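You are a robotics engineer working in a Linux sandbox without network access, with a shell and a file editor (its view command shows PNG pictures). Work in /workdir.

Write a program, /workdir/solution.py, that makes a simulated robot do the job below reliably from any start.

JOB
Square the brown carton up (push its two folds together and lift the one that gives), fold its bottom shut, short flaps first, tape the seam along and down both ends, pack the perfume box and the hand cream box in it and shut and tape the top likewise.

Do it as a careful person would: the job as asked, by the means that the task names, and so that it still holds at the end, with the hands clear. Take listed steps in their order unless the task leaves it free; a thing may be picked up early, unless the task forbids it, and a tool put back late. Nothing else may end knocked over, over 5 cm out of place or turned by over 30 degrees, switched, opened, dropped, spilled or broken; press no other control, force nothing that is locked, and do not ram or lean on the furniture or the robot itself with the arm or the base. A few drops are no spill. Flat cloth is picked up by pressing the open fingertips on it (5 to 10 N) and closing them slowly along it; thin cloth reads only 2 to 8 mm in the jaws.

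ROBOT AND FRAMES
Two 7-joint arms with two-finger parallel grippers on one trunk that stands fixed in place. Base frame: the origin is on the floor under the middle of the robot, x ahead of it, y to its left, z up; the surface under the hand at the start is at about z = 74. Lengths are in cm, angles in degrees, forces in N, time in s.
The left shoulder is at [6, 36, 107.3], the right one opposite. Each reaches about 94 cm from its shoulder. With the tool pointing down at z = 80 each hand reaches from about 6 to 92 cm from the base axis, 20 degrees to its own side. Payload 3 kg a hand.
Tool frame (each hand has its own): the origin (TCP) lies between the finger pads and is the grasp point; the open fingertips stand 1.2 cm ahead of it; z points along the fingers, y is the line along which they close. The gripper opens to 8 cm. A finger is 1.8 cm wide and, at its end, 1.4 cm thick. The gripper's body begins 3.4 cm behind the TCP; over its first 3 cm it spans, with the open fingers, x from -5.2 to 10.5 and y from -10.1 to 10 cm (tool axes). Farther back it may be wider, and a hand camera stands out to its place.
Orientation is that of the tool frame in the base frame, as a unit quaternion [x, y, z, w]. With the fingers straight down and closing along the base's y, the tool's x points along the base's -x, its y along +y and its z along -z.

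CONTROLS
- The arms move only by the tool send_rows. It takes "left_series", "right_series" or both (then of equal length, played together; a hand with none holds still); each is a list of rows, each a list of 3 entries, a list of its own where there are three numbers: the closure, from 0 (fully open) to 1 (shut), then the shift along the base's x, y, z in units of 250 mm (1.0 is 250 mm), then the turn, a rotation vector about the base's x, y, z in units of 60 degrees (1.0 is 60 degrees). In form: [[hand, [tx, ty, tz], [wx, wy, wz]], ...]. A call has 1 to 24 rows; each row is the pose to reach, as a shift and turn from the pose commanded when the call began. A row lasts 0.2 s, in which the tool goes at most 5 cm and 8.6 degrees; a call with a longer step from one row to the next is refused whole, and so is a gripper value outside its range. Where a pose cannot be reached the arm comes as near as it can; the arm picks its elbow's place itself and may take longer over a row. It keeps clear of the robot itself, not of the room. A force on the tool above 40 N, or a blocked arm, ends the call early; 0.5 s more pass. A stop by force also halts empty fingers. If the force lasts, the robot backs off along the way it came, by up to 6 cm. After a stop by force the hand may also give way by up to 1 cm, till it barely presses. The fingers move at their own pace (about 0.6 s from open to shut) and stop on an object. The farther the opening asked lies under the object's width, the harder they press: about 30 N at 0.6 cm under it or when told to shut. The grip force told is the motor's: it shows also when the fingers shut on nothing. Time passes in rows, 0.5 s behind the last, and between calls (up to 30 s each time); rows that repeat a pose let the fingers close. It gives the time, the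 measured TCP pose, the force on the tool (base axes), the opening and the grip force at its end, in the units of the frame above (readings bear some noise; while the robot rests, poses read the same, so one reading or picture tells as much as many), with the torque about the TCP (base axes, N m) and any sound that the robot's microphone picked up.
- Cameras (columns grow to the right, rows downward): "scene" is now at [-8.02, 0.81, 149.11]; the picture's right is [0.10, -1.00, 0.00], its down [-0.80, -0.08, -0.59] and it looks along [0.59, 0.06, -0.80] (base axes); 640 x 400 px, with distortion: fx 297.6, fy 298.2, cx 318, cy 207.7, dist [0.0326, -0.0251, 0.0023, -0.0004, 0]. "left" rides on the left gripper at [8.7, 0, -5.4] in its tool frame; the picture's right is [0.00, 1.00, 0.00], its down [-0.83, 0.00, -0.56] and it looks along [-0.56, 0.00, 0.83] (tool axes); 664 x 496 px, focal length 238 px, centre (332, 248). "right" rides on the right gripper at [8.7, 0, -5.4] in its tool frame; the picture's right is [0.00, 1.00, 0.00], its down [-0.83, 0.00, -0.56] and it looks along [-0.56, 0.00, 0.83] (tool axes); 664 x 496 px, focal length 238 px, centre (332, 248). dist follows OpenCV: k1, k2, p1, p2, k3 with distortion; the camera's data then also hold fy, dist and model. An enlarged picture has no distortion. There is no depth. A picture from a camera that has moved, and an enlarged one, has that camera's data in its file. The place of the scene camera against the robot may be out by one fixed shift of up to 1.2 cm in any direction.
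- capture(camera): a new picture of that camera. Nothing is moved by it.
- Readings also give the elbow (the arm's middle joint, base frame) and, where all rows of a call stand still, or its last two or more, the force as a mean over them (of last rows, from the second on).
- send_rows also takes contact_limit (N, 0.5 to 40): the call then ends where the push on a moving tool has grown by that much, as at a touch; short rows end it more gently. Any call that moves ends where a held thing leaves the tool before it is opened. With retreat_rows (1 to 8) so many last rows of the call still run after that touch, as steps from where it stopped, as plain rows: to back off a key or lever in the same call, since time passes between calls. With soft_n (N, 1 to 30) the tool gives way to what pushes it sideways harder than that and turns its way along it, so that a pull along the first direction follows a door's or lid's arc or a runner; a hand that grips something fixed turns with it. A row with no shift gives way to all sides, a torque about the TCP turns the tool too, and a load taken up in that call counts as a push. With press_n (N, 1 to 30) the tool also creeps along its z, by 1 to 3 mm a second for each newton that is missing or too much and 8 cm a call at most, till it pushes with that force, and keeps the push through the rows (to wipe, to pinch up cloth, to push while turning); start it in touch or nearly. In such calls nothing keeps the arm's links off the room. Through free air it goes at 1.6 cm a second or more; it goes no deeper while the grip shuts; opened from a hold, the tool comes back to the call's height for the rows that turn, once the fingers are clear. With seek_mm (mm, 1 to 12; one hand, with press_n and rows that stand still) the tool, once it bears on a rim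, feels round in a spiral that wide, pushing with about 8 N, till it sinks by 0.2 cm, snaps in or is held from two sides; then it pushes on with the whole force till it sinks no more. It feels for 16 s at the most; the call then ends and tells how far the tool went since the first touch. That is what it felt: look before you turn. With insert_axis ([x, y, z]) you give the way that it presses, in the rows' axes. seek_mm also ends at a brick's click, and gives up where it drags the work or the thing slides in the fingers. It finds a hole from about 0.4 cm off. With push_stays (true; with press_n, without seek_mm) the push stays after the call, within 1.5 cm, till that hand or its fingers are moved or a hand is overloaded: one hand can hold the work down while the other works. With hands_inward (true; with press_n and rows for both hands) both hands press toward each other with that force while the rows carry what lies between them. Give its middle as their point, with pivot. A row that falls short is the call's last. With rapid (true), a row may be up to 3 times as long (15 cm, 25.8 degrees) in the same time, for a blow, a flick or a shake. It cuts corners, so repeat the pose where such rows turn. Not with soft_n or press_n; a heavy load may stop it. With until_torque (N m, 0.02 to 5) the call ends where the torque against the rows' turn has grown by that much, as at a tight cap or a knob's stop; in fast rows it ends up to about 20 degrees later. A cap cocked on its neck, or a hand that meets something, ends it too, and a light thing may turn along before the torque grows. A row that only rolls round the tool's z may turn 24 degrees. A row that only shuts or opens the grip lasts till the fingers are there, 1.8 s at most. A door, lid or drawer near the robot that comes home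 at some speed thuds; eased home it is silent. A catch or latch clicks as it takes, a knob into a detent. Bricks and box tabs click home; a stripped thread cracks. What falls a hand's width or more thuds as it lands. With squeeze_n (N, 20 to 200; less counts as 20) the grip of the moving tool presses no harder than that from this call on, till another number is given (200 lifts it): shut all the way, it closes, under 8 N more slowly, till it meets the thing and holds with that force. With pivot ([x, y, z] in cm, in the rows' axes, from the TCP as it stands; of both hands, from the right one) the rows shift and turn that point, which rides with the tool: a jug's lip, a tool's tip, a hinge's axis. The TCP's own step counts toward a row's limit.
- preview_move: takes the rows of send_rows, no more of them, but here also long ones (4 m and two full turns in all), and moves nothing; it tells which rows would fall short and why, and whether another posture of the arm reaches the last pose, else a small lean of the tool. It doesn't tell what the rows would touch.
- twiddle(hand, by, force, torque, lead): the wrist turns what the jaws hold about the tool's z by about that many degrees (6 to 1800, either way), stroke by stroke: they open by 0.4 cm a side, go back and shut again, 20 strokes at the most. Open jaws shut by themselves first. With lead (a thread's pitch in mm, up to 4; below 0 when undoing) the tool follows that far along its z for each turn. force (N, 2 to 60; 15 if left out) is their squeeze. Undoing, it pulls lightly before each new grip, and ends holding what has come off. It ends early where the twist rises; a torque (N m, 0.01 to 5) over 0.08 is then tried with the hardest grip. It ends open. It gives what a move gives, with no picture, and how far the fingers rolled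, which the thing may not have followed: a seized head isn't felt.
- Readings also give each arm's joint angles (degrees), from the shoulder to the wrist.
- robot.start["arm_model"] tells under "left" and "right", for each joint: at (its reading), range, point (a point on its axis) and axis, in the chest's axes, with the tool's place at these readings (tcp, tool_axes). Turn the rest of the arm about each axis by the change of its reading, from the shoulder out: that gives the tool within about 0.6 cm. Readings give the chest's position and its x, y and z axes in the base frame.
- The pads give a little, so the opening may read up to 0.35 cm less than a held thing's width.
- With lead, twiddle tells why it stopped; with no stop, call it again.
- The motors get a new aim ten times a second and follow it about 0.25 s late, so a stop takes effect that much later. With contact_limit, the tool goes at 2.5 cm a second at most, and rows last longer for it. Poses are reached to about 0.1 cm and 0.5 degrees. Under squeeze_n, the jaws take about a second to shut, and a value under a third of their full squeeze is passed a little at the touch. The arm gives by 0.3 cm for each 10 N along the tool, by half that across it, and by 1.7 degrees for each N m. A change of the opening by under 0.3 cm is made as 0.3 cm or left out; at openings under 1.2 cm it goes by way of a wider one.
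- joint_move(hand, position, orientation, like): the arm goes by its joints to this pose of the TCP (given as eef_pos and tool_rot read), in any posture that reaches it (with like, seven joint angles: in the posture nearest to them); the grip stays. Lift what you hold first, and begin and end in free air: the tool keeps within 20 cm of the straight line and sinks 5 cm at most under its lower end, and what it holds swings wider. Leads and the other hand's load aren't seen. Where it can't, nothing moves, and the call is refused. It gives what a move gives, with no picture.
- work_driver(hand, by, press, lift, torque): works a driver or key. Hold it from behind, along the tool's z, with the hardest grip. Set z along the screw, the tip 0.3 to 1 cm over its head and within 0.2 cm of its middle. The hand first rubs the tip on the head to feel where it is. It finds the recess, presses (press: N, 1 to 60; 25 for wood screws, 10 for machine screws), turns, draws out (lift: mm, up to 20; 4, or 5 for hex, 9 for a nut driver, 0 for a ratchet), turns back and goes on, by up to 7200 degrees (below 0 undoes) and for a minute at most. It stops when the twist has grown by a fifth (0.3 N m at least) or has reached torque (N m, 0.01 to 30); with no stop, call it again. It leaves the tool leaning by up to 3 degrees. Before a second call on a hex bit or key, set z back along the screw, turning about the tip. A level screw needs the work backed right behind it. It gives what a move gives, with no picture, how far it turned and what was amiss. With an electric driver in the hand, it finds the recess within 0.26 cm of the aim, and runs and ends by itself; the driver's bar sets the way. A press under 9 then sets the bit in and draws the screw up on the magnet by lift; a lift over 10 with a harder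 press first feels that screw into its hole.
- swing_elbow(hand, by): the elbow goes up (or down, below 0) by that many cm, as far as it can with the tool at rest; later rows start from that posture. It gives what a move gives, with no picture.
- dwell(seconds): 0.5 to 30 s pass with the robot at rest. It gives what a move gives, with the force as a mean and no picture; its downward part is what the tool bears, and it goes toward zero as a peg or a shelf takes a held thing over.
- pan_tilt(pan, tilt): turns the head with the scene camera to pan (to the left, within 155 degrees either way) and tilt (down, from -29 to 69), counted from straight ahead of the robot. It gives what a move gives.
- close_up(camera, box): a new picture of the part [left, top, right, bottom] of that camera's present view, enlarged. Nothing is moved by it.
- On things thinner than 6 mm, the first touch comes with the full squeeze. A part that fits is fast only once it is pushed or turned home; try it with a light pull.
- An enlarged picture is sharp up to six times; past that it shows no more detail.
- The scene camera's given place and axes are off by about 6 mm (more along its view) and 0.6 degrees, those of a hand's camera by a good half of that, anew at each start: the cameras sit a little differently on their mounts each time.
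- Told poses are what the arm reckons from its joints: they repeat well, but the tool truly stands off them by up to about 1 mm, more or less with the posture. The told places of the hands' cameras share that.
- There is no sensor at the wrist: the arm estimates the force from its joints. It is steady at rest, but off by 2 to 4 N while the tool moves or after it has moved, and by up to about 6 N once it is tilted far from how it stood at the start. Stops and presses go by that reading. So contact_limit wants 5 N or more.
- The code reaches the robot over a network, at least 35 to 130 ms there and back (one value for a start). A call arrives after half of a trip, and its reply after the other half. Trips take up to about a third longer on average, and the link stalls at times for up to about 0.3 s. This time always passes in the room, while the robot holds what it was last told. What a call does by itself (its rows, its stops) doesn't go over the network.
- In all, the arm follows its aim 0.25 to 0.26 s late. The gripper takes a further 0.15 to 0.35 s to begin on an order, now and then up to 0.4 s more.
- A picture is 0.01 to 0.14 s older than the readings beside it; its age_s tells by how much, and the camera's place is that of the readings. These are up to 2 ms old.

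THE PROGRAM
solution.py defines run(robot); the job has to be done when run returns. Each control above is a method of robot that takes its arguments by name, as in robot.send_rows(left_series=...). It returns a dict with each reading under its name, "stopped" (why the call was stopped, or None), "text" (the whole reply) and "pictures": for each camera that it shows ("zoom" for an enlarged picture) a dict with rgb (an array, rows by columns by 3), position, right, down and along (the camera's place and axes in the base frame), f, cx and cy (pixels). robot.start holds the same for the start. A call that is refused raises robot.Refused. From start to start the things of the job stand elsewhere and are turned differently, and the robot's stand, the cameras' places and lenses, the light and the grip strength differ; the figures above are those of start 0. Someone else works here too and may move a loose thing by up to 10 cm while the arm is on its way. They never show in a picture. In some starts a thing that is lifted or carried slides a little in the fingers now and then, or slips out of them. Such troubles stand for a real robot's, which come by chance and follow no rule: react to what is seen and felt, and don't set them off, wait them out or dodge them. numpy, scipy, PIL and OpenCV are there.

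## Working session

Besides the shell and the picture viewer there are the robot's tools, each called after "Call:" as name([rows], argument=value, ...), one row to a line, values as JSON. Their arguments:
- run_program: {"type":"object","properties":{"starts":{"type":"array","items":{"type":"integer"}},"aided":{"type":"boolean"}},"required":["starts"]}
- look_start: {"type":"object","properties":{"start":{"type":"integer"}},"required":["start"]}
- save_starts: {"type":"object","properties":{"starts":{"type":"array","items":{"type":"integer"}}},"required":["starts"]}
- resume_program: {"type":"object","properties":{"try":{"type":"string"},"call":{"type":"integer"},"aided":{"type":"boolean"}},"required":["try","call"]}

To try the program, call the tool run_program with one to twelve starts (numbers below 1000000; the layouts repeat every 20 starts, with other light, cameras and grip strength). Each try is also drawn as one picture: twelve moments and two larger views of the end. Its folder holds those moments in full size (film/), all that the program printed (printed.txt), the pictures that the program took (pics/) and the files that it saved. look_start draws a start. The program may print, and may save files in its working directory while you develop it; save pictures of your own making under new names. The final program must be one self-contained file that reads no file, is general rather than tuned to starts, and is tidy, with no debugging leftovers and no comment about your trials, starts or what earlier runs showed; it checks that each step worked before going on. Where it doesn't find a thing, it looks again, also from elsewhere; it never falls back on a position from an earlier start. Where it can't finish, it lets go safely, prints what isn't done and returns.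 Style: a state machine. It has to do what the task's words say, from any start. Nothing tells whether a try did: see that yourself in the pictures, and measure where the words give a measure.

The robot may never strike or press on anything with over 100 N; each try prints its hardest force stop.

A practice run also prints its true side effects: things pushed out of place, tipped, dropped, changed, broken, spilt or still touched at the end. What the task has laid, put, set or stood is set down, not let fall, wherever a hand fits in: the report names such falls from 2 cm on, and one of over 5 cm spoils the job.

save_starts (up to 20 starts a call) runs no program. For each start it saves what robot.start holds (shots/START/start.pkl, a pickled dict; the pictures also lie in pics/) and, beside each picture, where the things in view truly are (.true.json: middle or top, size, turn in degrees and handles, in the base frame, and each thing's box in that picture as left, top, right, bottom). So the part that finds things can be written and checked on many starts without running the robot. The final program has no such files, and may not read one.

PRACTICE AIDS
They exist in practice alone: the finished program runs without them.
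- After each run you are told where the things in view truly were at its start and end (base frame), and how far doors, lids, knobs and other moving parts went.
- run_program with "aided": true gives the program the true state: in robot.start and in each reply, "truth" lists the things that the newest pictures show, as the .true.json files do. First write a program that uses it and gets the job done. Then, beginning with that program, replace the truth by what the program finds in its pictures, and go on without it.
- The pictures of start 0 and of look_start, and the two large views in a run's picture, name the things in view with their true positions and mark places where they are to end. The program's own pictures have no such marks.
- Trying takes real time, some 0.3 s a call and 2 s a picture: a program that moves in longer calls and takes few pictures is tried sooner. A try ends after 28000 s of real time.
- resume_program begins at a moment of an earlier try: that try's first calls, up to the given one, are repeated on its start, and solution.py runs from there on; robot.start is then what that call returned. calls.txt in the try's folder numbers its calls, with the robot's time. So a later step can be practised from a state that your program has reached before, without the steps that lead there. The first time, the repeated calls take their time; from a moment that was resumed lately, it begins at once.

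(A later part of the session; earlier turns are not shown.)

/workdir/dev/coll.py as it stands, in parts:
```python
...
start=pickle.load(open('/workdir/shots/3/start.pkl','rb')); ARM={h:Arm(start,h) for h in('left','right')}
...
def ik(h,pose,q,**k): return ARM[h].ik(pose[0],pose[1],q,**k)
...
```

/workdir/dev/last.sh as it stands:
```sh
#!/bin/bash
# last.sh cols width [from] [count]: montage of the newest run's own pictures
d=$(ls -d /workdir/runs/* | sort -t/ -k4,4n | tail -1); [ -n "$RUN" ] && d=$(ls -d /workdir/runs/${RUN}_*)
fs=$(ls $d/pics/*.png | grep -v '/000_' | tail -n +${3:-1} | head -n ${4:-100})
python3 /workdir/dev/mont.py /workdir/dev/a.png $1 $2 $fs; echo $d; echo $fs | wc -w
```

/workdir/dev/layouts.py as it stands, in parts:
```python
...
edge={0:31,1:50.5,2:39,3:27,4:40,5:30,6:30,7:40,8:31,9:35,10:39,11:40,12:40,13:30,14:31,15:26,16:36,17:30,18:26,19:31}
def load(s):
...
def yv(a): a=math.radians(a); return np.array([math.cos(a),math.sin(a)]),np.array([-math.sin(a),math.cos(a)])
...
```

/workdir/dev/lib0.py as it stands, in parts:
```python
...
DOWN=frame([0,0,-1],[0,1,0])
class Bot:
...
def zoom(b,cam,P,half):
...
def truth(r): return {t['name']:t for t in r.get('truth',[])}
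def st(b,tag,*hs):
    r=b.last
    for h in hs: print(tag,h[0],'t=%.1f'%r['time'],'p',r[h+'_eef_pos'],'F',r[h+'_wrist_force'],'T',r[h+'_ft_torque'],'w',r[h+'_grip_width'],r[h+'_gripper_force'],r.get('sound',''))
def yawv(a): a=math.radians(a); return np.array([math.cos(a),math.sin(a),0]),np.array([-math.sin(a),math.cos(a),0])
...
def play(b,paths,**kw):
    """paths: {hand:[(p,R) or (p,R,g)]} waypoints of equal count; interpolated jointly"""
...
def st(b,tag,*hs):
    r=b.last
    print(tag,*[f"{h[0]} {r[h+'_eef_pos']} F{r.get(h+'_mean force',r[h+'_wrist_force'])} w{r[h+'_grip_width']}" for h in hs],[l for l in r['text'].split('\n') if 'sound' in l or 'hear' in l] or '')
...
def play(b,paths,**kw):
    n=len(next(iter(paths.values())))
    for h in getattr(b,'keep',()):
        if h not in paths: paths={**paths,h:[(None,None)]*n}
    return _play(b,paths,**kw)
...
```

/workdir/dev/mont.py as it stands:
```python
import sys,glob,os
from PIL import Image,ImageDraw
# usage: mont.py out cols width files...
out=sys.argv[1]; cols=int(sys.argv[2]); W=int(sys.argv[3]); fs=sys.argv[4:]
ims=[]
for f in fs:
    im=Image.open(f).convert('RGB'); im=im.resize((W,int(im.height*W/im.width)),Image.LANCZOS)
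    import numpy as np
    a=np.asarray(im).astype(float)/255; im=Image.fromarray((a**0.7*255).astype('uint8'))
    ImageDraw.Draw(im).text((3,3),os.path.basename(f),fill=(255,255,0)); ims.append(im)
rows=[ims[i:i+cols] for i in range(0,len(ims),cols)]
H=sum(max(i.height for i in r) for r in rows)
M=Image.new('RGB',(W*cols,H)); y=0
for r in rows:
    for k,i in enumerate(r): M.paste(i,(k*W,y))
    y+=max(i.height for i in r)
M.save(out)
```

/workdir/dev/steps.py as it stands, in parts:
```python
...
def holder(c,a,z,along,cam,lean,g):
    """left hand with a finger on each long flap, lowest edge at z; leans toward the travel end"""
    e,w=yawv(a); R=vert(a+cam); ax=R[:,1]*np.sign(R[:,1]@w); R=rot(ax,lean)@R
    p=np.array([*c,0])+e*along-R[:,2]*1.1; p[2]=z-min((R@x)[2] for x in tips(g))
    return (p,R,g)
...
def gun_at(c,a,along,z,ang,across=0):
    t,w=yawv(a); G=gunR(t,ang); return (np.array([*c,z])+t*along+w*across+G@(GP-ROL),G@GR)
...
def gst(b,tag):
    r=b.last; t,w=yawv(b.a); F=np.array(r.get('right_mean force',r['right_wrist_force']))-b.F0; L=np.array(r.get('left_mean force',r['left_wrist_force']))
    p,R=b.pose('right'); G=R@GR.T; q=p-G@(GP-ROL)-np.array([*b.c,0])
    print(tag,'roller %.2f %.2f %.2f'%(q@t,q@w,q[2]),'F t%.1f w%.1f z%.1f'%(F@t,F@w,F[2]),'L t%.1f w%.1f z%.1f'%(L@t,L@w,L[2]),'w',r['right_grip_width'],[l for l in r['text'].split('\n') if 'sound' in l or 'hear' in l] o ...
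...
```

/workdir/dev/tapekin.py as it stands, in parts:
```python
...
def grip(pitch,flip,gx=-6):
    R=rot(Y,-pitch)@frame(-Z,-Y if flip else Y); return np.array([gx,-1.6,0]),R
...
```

View /workdir/dev/a.png

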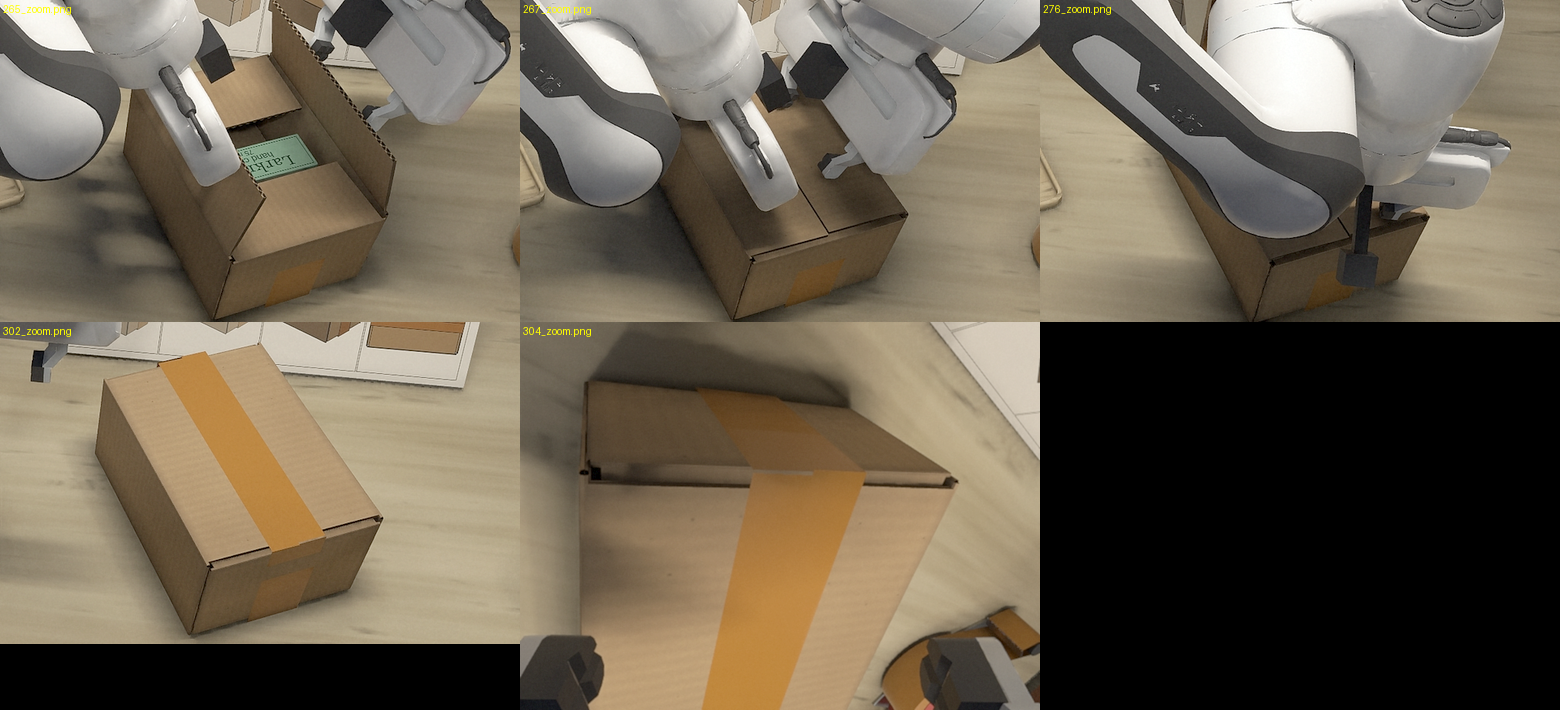

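View /workdir/runs/046_start3/film.png

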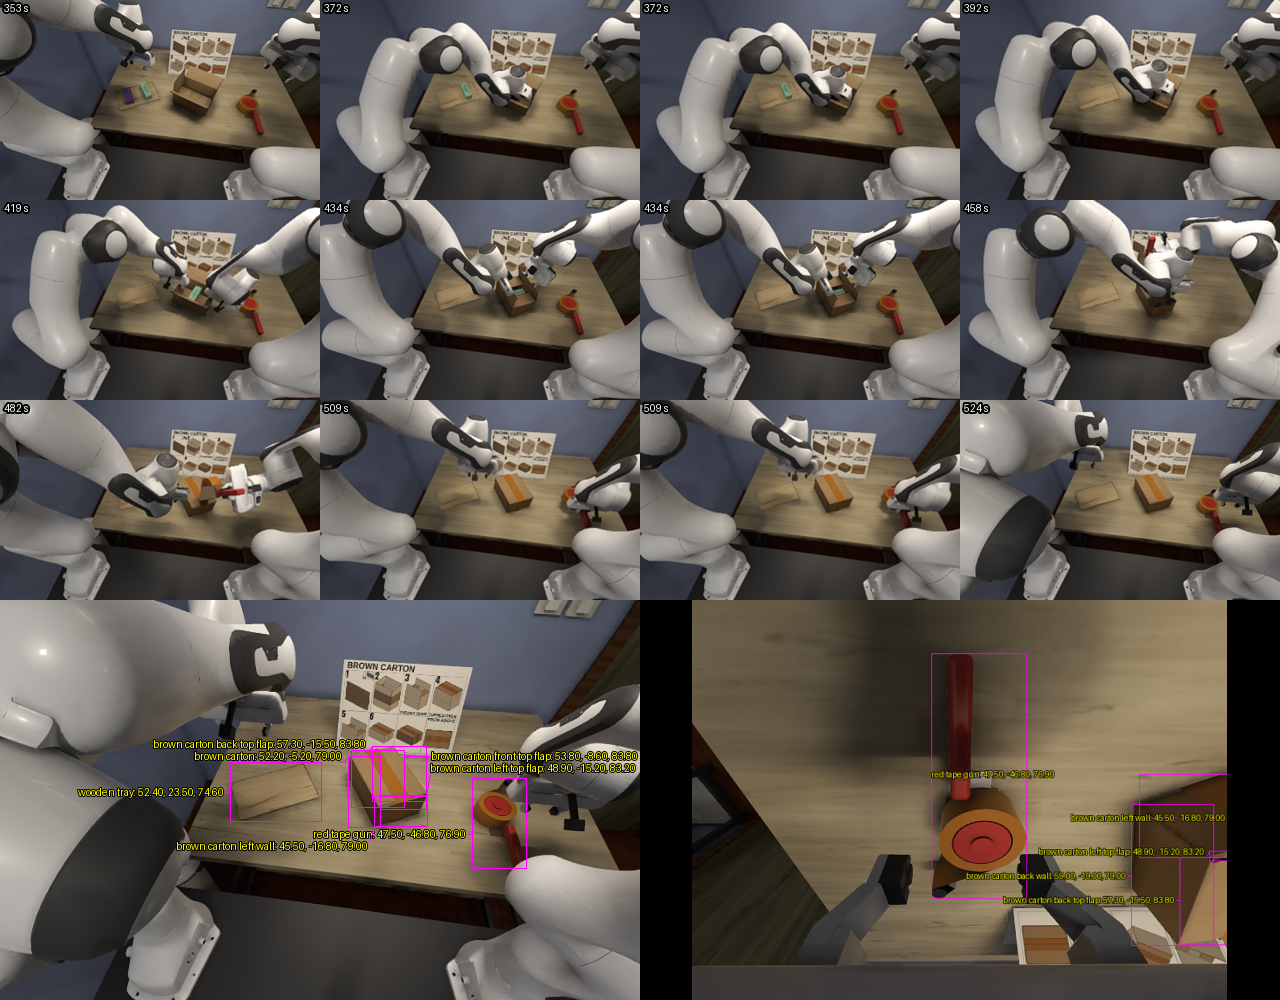

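```bash
cd /workdir; sed -n '224,250p' runs/046_start3/calls.txt | tr '\n' ';'; sed -n '/backed/,$p' runs/038_start3/printed.txt | cut -c1-150 | head -24
```

```text
224 462.6 s send_rows;225 465.0 s send_rows;226 470.4 s send_rows;227 472.0 s send_rows;228 473.0 s send_rows;229 474.8 s send_rows;230 480.2 s send_rows;231 481.8 s send_rows;232 484.4 s send_rows;233 486.1 s send_rows;234 491.5 s send_rows;235 493.3 s send_rows;236 495.1 s send_rows;237 496.9 s send_rows;238 498.8 s send_rows;239 500.4 s send_rows;240 501.4 s send_rows;241 503.3 s send_rows;242 508.9 s send_rows;243 509.8 s send_rows;244 512.2 s send_rows;245 514.0 s send_rows;246 515.5 s send_rows;247 515.6 s close_up;248 519.8 s send_rows;249 519.9 s close_up;250 524.2 s send_rows;backed roller 8.78 0.11 92.42 F t-3.1 w0.4 z1.6 L t1.8 w-3.1 z31.6 w 2.18 
  J [8, 44, 45, 90, -35, 60, 63] [-24, -14, 11, 151, 61, 116, -6]
(11.0, 0.95, 136) roller 10.90 -0.04 92.41 F t-0.9 w-0.9 z0.1 L t1.6 w-1.9 z31.4 w 2.18 ['heard: rip']
(11.9, 0.9, 139) roller 11.99 0.02 92.15 F t-2.7 w0.2 z-4.7 L t1.7 w-1.9 z31.5 w 2.2 
(12.6, 0.2, 140) roller 12.63 -0.03 91.42 F t-1.1 w-0.4 z-5.2 L t1.6 w-1.9 z31.5 w 2.2 
(12.7, -0.8, 140) roller 12.80 -0.04 90.40 F t-1.4 w-0.5 z-4.8 L t1.6 w-1.8 z31.5 w 2.2 
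(12.15, -1.2, 140) roller 12.73 -0.04 89.78 F t5.6 w-0.2 z-1.5 L t1.2 w-1.3 z31.1 w 2.18 ['heard: rip']
(12.15, -3, 140) roller 12.66 -0.03 88.01 F t4.2 w-0.2 z-3.5 L t1.3 w-1.9 z31.4 w 2.21 ['heard: rip']
(12.15, -5, 140) roller 12.64 -0.07 85.97 F t4.7 w-0.5 z-2.8 L t1.3 w-1.8 z31.4 w 2.21 ['heard: rip']
  J [8, 44, 45, 90, -35, 60, 63] [-25, -9, 7, 160, 51, 110, -28]
ANG end Kbf=90 Kw=91 fbf=90 ftf=-1 rbf=90 rw=89 | [47.9, -7.2, 86.4] -155.0 90
(12.15, 135) roller 12.61 -0.06 86.06 F t3.1 w-0.3 z-5.1 L t1.3 w-1.7 z31.3 w 2.21 
(12.2, 130) roller 12.67 0.02 86.08 F t3.7 w-1.2 z-3.8 L t0.7 w-0.9 z30.5 w 2.21 ['heard: snap']
(12.45, 125) roller 12.85 0.00 86.14 F t2.6 w-1.2 z-4.8 L t0.9 w-1.4 z30.6 w 2.21 
(12.7, 120) roller 13.04 0.04 86.17 F t2.7 w-0.2 z-5.5 L t0.7 w-1.4 z30.1 w 2.21 
(12.95, 115) roller 13.48 0.06 86.32 F t6.2 w-0.6 z2.2 L t0.2 w-0.7 z29.7 w 2.21 
(13.2, 110) roller 13.86 -0.02 86.43 F t8.8 w-1.3 z6.7 L t-0.2 w-0.1 z29.4 w 2.22 
ANG cut Kbf=90 Kw=91 fbf=90 ftf=-2 rbf=90 rw=89 | [47.9, -7.2, 86.4] -155.0 90
off roller 15.95 -0.11 86.31 F t-1.7 w-1.0 z-5.6 L t0.6 w-1.2 z30.2 w 2.21 
ANG off Kbf=90 Kw=91 fbf=90 ftf=-1 rbf=90 rw=89 | [47.9, -7.2, 86.4] -155.0 90
  J [8, 44, 45, 90, -35, 60, 63] [-22, -9, 10, 152, 59, 113, 10]
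```

```bash
cd /workdir; cat dev/lib0.py dev/steps.py > solution.py; cat >> solution.py <<'E'
def run(robot):
    b=Bot(robot); c=(52.9,-13.35); a=205; top=84.0; e,w=yawv(a); b.c=c; b.a=a; C=np.array([*c,top]); G=lambda *x:gun_at(c,a,*x); b.F0=np.zeros(3)
    H=lambda z:holder(c,a,z,-6,-25,0,0); b.cmd['left']=H(top-0.25)[:2]; b.cmd['right']=G(9,top+0.9,130); b.grip['right']=1; b.keep=['left']
    for s,z,ang in((10,0.95,133),(11.0,0.95,136),(11.9,0.9,139),(12.6,0.2,140),(12.7,-0.8,140),(12.15,-1.2,140),(12.15,-2,140),(12.15,-3,140),(12.15,-5,140)):
        play(b,{'right':[G(s,top+z,ang)]},step=0.5,hold=2); gst(b,(s,z,ang)); zoom(b,'scene',C+e*10,14); print('   ',b.truth.get('brown carton',{}).get('centre'),b.last['right_joint angles'])
E
```

```text
(no output)
```

Call:
resume_program(try="046_start3", call=233, aided=true)

```text
start 3: the program ran to its end; ended at 501 s after 19 calls; force stops 0; side effects: parcel back top is still touched; parcel front top is still touched; parcel gun is still touched; picture: runs/047_start3/film.png
truly, at the start (base frame, cm): brown carton middle [45.5, -8.5, 74.2], turned -90.0 degrees; perfume box middle [49.5, 28.8, 76.4], turned -154.0 degrees; brown carton inside top [41.2, -8.5, 81.8], turned -90.0 degrees; hand cream box middle [55.3, 18.2, 76.2], turned -149.0 degrees; brown carton back top flap middle [54.1, -23.5, 75.1], turned to 0.0 degrees (shut 90.0, open 0.0); wooden tray middle [52.4, 23.5, 74.6], turned -61.0 degrees; brown carton back wall middle [45.5, -23.5, 75.1], turned to 178.0 degrees (shut 90.0, open 0.0); brown carton front top flap middle [54.1, -8.5, 74.2], turned to 0.0 degrees (shut 90.0, open 0.0); brown carton left top flap middle [53.7, -5.0, 74.8], turned to 0.0 degrees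 (shut 90.0, open 0.0); brown carton left wall middle [45.5, -5.0, 74.8], turned to 2.0 degrees (shut 90.0, open 0.0); carton leaflet middle [85.5, -16.0, 87.3], turned -90.0 degrees; brown carton back bottom flap middle [36.8, -23.5, 75.1], turned to 0.0 degrees (shut 90.0, open 0.0); brown carton front bottom flap middle [36.8, -8.5, 74.2], turned to 0.0 degrees (shut 90.0, open 0.0); brown carton left bottom flap middle [37.2, -5.0, 74.8], turned to 0.0 degrees (shut 90.0, open 0.0); red tape gun middle [47.6, -47.0, 76.9], turned 0.0 degrees
truly, at the end (base frame, cm): brown carton middle [51.8, -5.4, 79.0], turned 25.0 degrees; hand cream box middle [55.1, -12.4, 79.9], turned 116.0 degrees; brown carton right top flap middle [61.9, -9.2, 83.2], turned to 92.8 degrees (shut 90.0, open 0.0); brown carton back top flap middle [56.9, -15.7, 83.8], turned to 90.4 degrees (shut 90.0, open 0.0); brown carton front top flap middle [53.4, -8.8, 83.8], turned to 90.5 degrees (shut 90.0, open 0.0); red tape gun middle [35.1, -21.8, 91.9], turned 25.0 degrees; brown carton right wall middle [65.3, -7.5, 79.0], turned to 89.0 degrees (shut 90.0, open 0.0); brown carton back wall middle [58.6, -19.2, 79.0], turned to 91.0 degrees (shut 90.0, open 0.0); brown carton left top flap middle [48.5, -15.4, 83.2], turned to 93.9 degrees (shut 90.0, open 0.0); brown carton right bottom flap middle [61.9, -9.2, 74.5], turned to 89.7 degrees (shut 90.0, open 0.0); brown carton front bottom flap middle [53.4, -8.8, 74.2], turned to 90.0 degrees (shut 90.0, open 0.0); brown carton left bottom flap middle [48.5, -15.4, 74.5], turned to 89.7 degrees (shut 90.0, open 0.0); brown carton left wall middle [45.1, -17.1, 79.0], turned to 89.0 degrees (shut 90.0, open 0.0); carton leaflet middle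 [85.5, -16.0, 87.3], turned -90.0 degrees; wooden tray middle [52.4, 23.5, 74.6], turned -61.0 degrees
truly, parts that move: brown carton back top flap turns from 90 (shut) to 0 (open) degrees: 0 at the start, -47.4 to 90.5 on the way, 90.4 at the end; brown carton back wall turns from 90 (shut) to 0 (open) degrees: 178 at the start, 91 to 178 on the way, 91 at the end; brown carton front top flap turns from 90 (shut) to 0 (open) degrees: 0 at the start, -47.1 to 90.5 on the way, 90.5 at the end; brown carton left top flap turns from 90 (shut) to 0 (open) degrees: 0 at the start, 0 to 94 on the way, 93.9 at the end; brown carton left wall turns from 90 (shut) to 0 (open) degrees: 2 at the start, 2 to 89 on the way, 89 at the end; brown carton back bottom flap turns from 90 (shut) to 0 (open) degrees: 0 at the start, 0 to 0 on the way, 0 at the end; brown carton front bottom flap turns from 90 (shut) to 0 (open) degrees: 0 at the start, 0 to 90.2 on the way, 90 at the end; brown carton left bottom flap turns from 90 (shut) to 0 (open) degrees: 0 at the start, 0 to 89.9 on the way, 89.7 at the end
(10, 0.95, 133) roller 9.90 0.10 84.98 F t-1.3 w0.0 z0.4 L t3.3 w-3.5 z7.6 w 2.18 ['heard: rip']
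    [49.5, -6.5, 79.0] [-39.6, -1.7, 28.2, 151.4, 57.8, 107.9, -18.5]
(11.0, 0.95, 136) roller 10.90 -0.09 84.95 F t-1.7 w-0.1 z0.5 L t3.4 w-3.5 z7.6 w 2.18 
    [49.5, -6.5, 79.0] [-40.2, -2.5, 27.2, 153.7, 55.9, 108.3, -23.5]
(11.9, 0.9, 139) roller 12.12 -0.01 84.65 F t-1.7 w-0.8 z-5.3 L t3.5 w-3.6 z7.6 w 2.2 
    [49.5, -6.5, 79.0] [-40.8, -3.3, 26.1, 155.9, 54.0, 108.1, -27.5]
(12.6, 0.2, 140) roller 12.60 0.02 84.18 F t-1.8 w0.3 z-5.5 L t3.5 w-3.7 z7.8 w 2.2 
    [49.5, -6.5, 79.0] [-41.1, -2.7, 25.5, 157.1, 52.7, 107.1, -30.8]
(12.7, -0.8, 140) roller 12.67 -0.06 83.21 F t0.8 w0.8 z-3.6 L t3.4 w-3.5 z7.7 w 2.2 
    [49.5, -6.5, 79.0] [-41.1, -0.5, 25.5, 157.0, 52.1, 105.5, -31.8]
(12.15, -1.2, 140) roller 12.32 -0.05 83.07 F t9.7 w1.0 z7.5 L t-3.1 w-0.9 z5.0 w 2.18 ['heard: rip']
    [49.8, -6.4, 79.0] [-40.8, 0.3, 25.6, 156.5, 52.2, 105.0, -31.9]
(12.15, -2, 140) roller 11.77 -0.11 82.91 F t11.3 w0.9 z16.3 L t-3.9 w-2.0 z4.9 w 2.18 
    [50.3, -6.1, 79.0] [-40.7, 1.8, 25.6, 156.3, 51.9, 103.9, -34.6]
(12.15, -3, 140) roller 11.71 -0.19 82.16 F t16.0 w0.1 z20.3 L t-3.1 w-2.8 z5.5 w 2.26 
    [50.9, -5.8, 79.0] [-40.6, 3.9, 25.5, 156.1, 51.3, 102.5, -36.0]
(12.15, -5, 140) roller 12.00 0.01 78.98 F t-0.2 w0.0 z-4.8 L t-2.2 w-0.8 z4.6 w 2.25 
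    [51.8, -5.4, 79.0] [-44.6, 9.6, 29.9, 155.0, 50.2, 97.3, -34.4]
```

```bash
cd /workdir; dev/last.sh 3 520 5 6
```

```text
/workdir/runs/047_start3
6
```

View /workdir/dev/a.png

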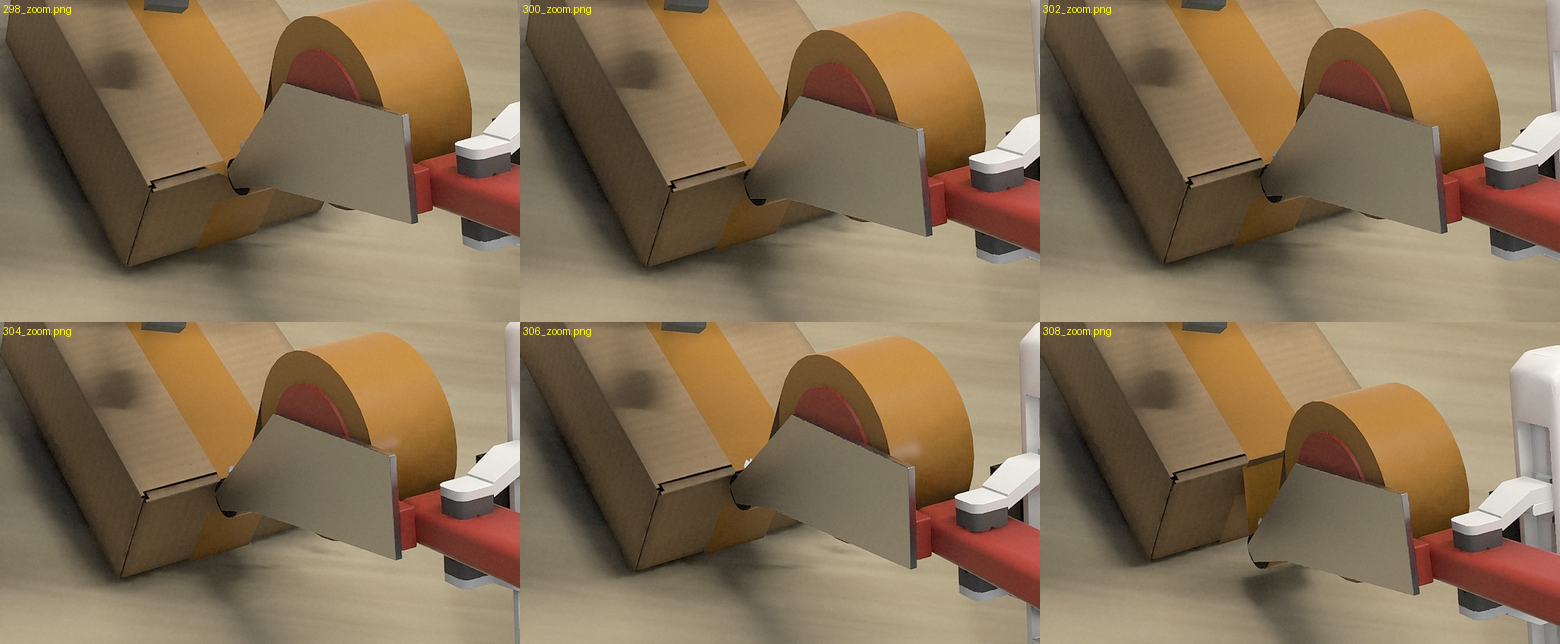

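```bash
cd /workdir
python3 - <<'E'
import cv2,numpy as np
T=[cv2.putText(cv2.imread(f'shots/{s}/pics/000_scene.png')[40:330,130:590].copy(),str(s),(5,25),0,0.9,(0,255,255),2) for s in range(20)]
cv2.imwrite('dev/a.png',np.vstack([np.hstack(T[i:i+4]) for i in range(0,20,4)]))
E
```

```text
(no output)
```

View /workdir/dev/a.png

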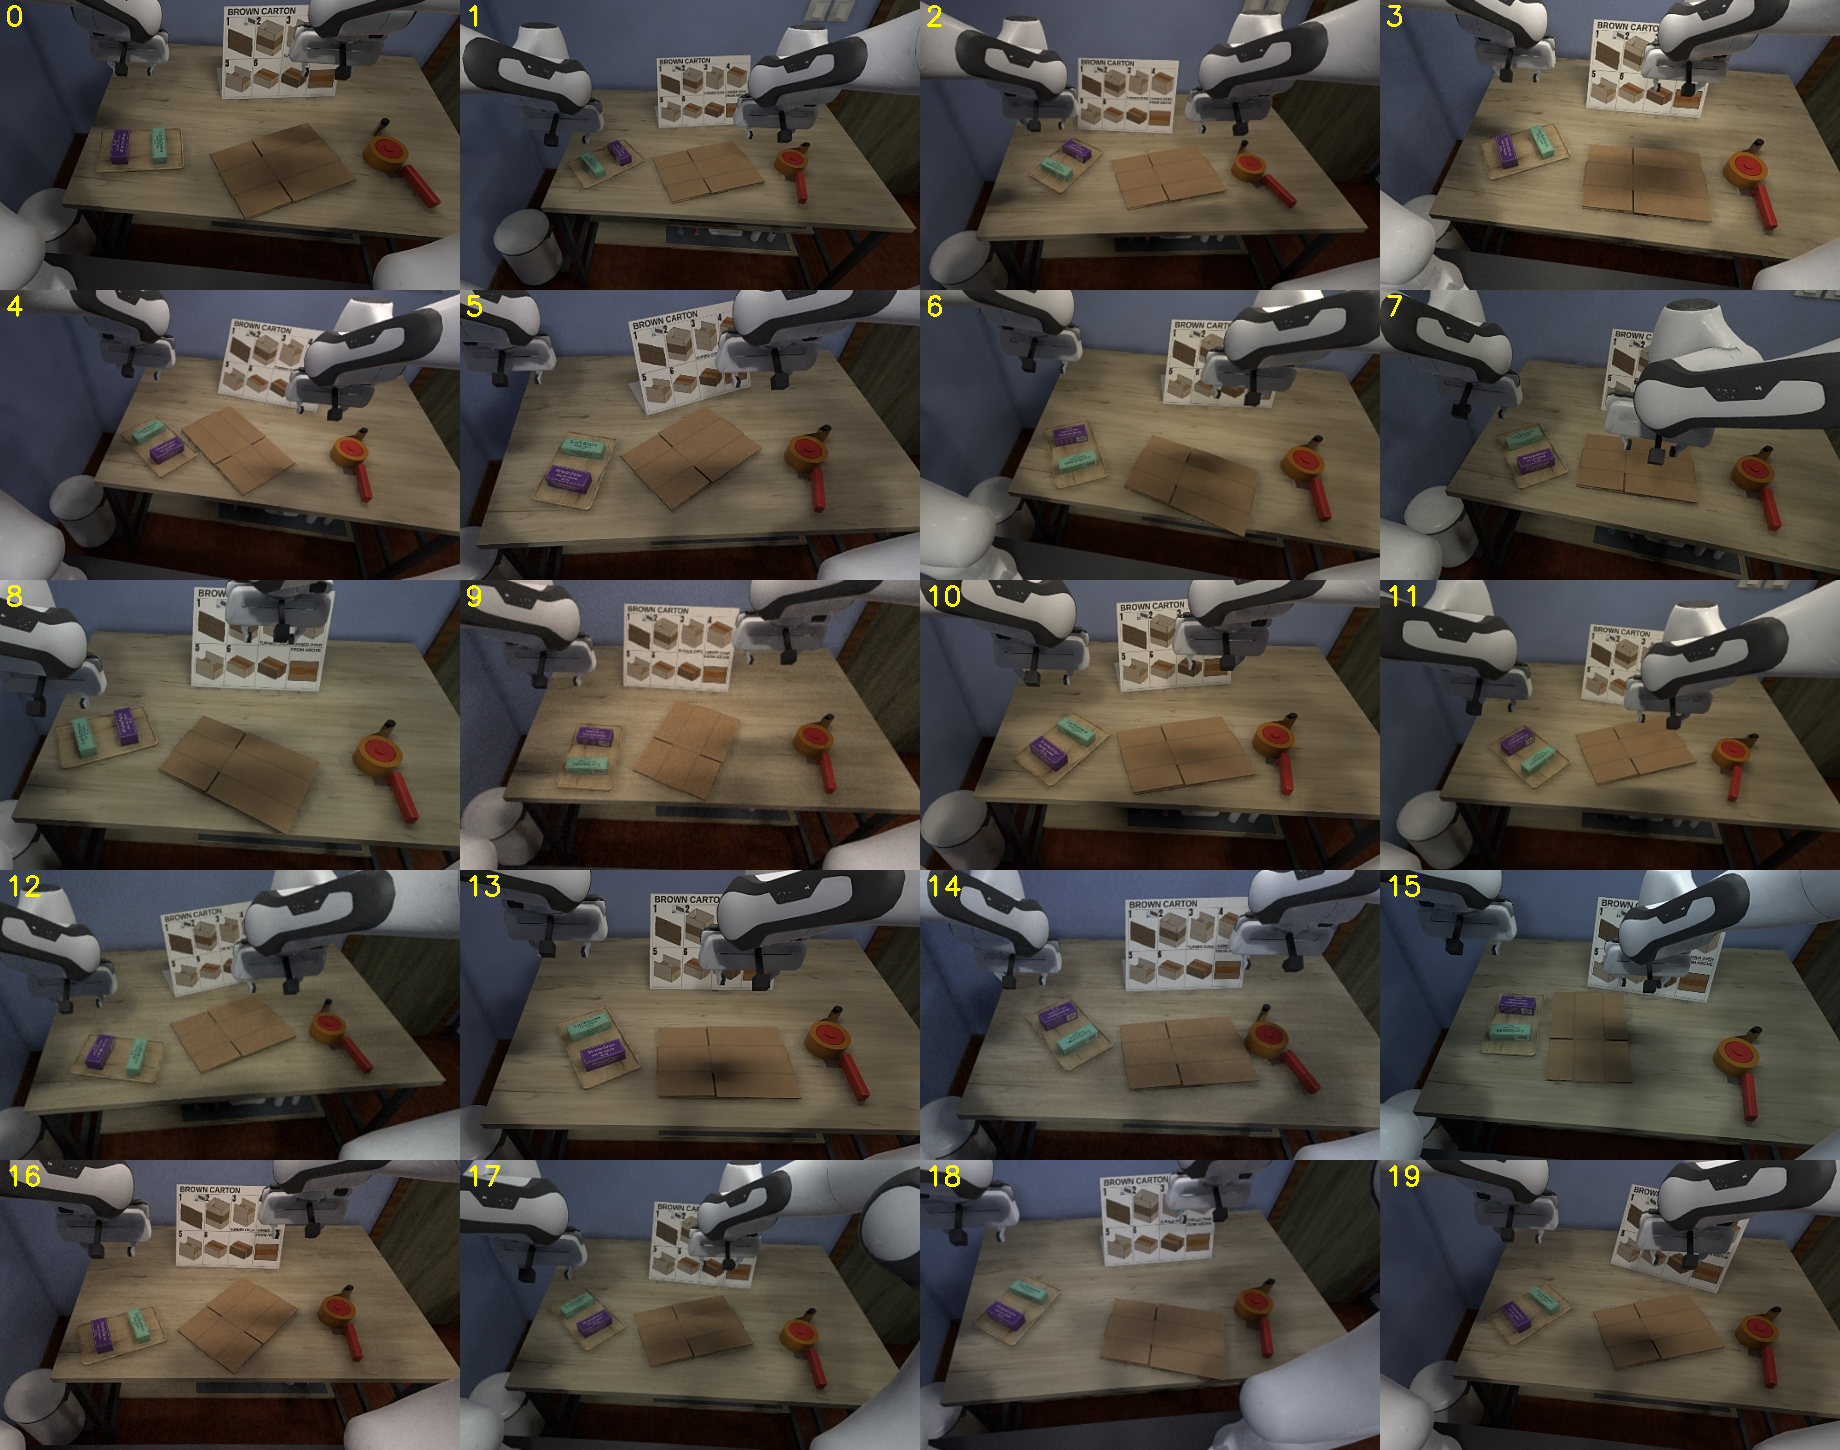

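```bash
cd /workdir/dev; cat > t2.py <<'E'
from layouts import *
import pickle
for s in range(20):
    T=load(s); c=T['brown carton']; u,v=yv(c['yaw']); F=np.array(c['centre'][:2])+7.5*u
    p,m,t=[T.get(n) for n in('perfume box','hand cream box','wooden tray')]
    mid=(np.array(p['centre'])+m['centre'])[:2]/2; d=np.array(p['centre'])-m['centre']
    g=T.get('red tape gun',{}); st=pickle.load(open(f'../shots/{s}/start.pkl','rb'))
    print(s,'edge',edge[s],'F',F.round(),c['yaw'],'tray-mid',(np.array(t['centre'][:2])-mid).round(1),round(np.linalg.norm(d),1),round((math.degrees(math.atan2(d[1],d[0]))-t['yaw']+90)%180-90),'gun',g.get('centre'),g.get('yaw'),p['size'],m['size'],p['centre'][2],st['chest position'])
print(st.keys()); print({k:(v if k!='rgb' else v.shape) for k,v in st['pictures']['scene'].items()})
from coll import *
for h,p,q in(('left',[42,26,110],[0,-15,10,135,0,60,5]),('right',[42,-44,110],[0,-15,5,135,0,60,0])):
    print(h,ik(h,(np.array(p,float),DOWN),q,it=100,rest=np.array(q,float)))
E
python3 t2.py; grep -h -A1 "contact\|as much" ../runs/0[01]*/printed.txt | head -5
```

```text
0 edge 31 F [ 49. -22.] -63.0 tray-mid [-0.  0.] 12.0 0 gun [52.4, -55.4, 76.9] 18.0 [11.5, 5.0, 3.8] [12.5, 4.2, 3.4] 76.4 [-0.0, 0.0, 107.31]
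1 edge 50.5 F [ 73. -17.] -70.0 tray-mid [0.1 0. ] 12.0 0 gun [72.1, -49.7, 76.9] -13.0 [11.5, 5.0, 3.8] [12.5, 4.2, 3.4] 76.4 [-0.01, 0.0, 107.3]
2 edge 39 F [ 65. -23.] -79.0 tray-mid [0. 0.] 12.0 0 gun [61.9, -55.1, 76.9] 17.0 [11.5, 5.0, 3.8] [12.5, 4.2, 3.4] 76.4 [0.02, -0.01, 107.31]
3 edge 27 F [ 46. -16.] -90.0 tray-mid [0. 0.] 12.1 0 gun [47.6, -47.0, 76.9] 0.0 [11.5, 5.0, 3.8] [12.5, 4.2, 3.4] 76.4 [0.0, -0.02, 107.31]
4 edge 40 F [64. -5.] 43.0 tray-mid [0. 0.] 12.0 0 gun [60.7, -45.3, 76.9] -4.0 [11.5, 5.0, 3.8] [12.5, 4.2, 3.4] 76.4 [-0.01, -0.0, 107.31]
5 edge 30 F [ 58. -17.] -55.0 tray-mid [ 0.  -0.1] 12.0 0 gun [49.8, -49.7, 76.9] -18.0 [11.5, 5.0, 3.8] [12.5, 4.2, 3.4] 76.4 [-0.01, 0.01, 107.3]
6 edge 30 F [ 45. -16.] -107.0 tray-mid [0. 0.] 12.0 0 gun [50.8, -50.8, 76.9] -3.0 [11.5, 5.0, 3.8] [12.5, 4.2, 3.4] 76.4 [-0.01, -0.01, 107.29]
7 edge 40 F [64. -6.] -88.0 tray-mid [ 0.  -0.1] 12.0 0 gun None None [11.5, 5.0, 3.8] [12.5, 4.2, 3.4] 76.4 [-0.01, 0.01, 107.3]
8 edge 31 F [ 49. -10.] -118.0 tray-mid [0. 0.] 12.0 1 gun None None [11.5, 5.0, 3.8] [12.5, 4.2, 3.4] 76.4 [-0.01, -0.01, 107.29]
9 edge 35 F [ 58. -11.] -25.0 tray-mid [0. 0.] 12.0 0 gun [54.2, -50.5, 76.9] -11.0 [11.5, 5.0, 3.8] [12.5, 4.2, 3.4] 76.4 [-0.0, -0.01, 107.32]
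10 edge 39 F [ 59. -18.] -77.0 tray-mid [ 0.  -0.1] 11.9 1 gun [59.5, -46.2, 76.9] -12.0 [11.5, 5.0, 3.8] [12.5, 4.2, 3.4] 76.4 [0.02, 0.0, 107.29]
11 edge 40 F [ 67. -16.] -70.0 tray-mid [0.1 0. ] 12.0 0 gun [60.3, -48.2, 76.9] -23.0 [11.5, 5.0, 3.8] [12.5, 4.2, 3.4] 76.4 [0.01, -0.01, 107.31]
12 edge 40 F [ 67. -23.] -69.0 tray-mid [0.  0.1] 12.0 0 gun [58.6, -55.5, 76.9] 8.0 [11.5, 5.0, 3.8] [12.5, 4.2, 3.4] 76.4 [0.0, 0.0, 107.28]
13 edge 30 F [ 50. -21.] -90.0 tray-mid [0.1 0. ] 12.0 0 gun [52.6, -51.9, 76.9] 0.0 [11.5, 5.0, 3.8] [12.5, 4.2, 3.4] 76.4 [0.01, -0.01, 107.29]
14 edge 31 F [ 53. -21.] -84.0 tray-mid [0. 0.] 12.0 0 gun [52.8, -47.2, 76.9] 16.0 [11.5, 5.0, 3.8] [12.5, 4.2, 3.4] 76.4 [-0.02, -0.0, 107.3]
15 edge 26 F [56.  0.] 3.0 tray-mid [ 0.  -0.1] 12.0 0 gun [44.9, -42.4, 76.9] -11.0 [11.5, 5.0, 3.8] [12.5, 4.2, 3.4] 76.4 [-0.01, -0.01, 107.29]
16 edge 36 F [ 58. -18.] -44.0 tray-mid [0. 0.] 12.0 0 gun [55.6, -51.2, 76.9] -7.0 [11.5, 5.0, 3.8] [12.5, 4.2, 3.4] 76.4 [-0.02, -0.01, 107.33]
17 edge 30 F [ 57. -12.] -72.0 tray-mid [0.1 0. ] 12.0 0 gun [49.5, -48.6, 76.9] -5.0 [11.5, 5.0, 3.8] [12.5, 4.2, 3.4] 76.4 [-0.01, 0.0, 107.29]
18 edge 26 F [ 42. -24.] -107.0 tray-mid [0. 0.] 12.0 1 gun [45.5, -54.6, 76.9] -17.0 [11.5, 5.0, 3.8] [12.5, 4.2, 3.4] 76.4 [-0.01, 0.01, 107.29]
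19 edge 31 F [ 55. -22.] -71.0 tray-mid [-0.1 -0.1] 12.0 -1 gun None None [11.5, 5.0, 3.8] [12.5, 4.2, 3.4] 76.4 [0.01, -0.01, 107.31]
dict_keys(['stopped', 'text', 'time', 'left_eef_pos', 'left_tool_rot', 'left_wrist_force', 'left_ft_torque', 'left_grip_width', 'left_gripper_force', 'left_joint angles', 'left_elbow', 'right_eef_pos', 'right_tool_rot', 'right_wrist_force', 'right_ft_torque', 'right_grip_width', 'right_gripper_force', 'right_joint angles', 'right_elbow', 'chest position', 'chest axes', 'head pan, tilt', 'pictures', 'arm_model'])
{'position': array([ -7.67,   0.98, 149.56]), 'right': array([ 0.1116, -0.9938,  0.    ]), 'down': array([-0.7676, -0.0862, -0.6351]), 'along': array([ 0.6312,  0.0709, -0.7724]), 'f': 281.8, 'cx': 318.0, 'cy': 207.7, 'fy': 282.4, 'dist': array([ 0.0326, -0.0251,  0.0023, -0.0004,  0.    ]), 'model': 'radial', 'age_s': 0.05, 'rgb': (400, 640, 3)}
left (array([  2.6491779 , -33.05679198,  11.38640866, 145.73360578,
         6.71826676,  66.94310159,   9.58996016]), np.float64(1.947837237945998e-14), np.float64(28.266394220892096))
right (array([ -8.25144887, -33.40731738,  -3.76023637, 146.53009577,
        -2.24435825,  66.83894843, -10.50636952]), np.float64(1.8296224362588423e-14), np.float64(27.469904229168378))
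STOP stopped in row 4 (right hand): the force on the tool changed by as much as was asked; the commanded pose now lies on the row's line, as far along as the tool got
PROBE (0, 1, 0) 0 [70.02, -5.03, 76.31] [1.9, 0.7, 2.0] [-0.04, 0.44, -0.06] [-0. -0. -1.]
STOP stopped in row 4 (right hand): the force on the tool changed by as much as was asked; the commanded pose now lies on the row's line, as far along as the tool got
PROBE (0, 1, 0) -30 [69.99, -4.9, 76.6] [2.1, -2.2, 1.9] [0.37, 0.47, 0.18] [ 0.01  0.5  -0.86]
STOP stopped in row 4 (right hand): the force on the tool changed by as much as was asked; the commanded pose now lies on the row's line, as far along as the tool got
```

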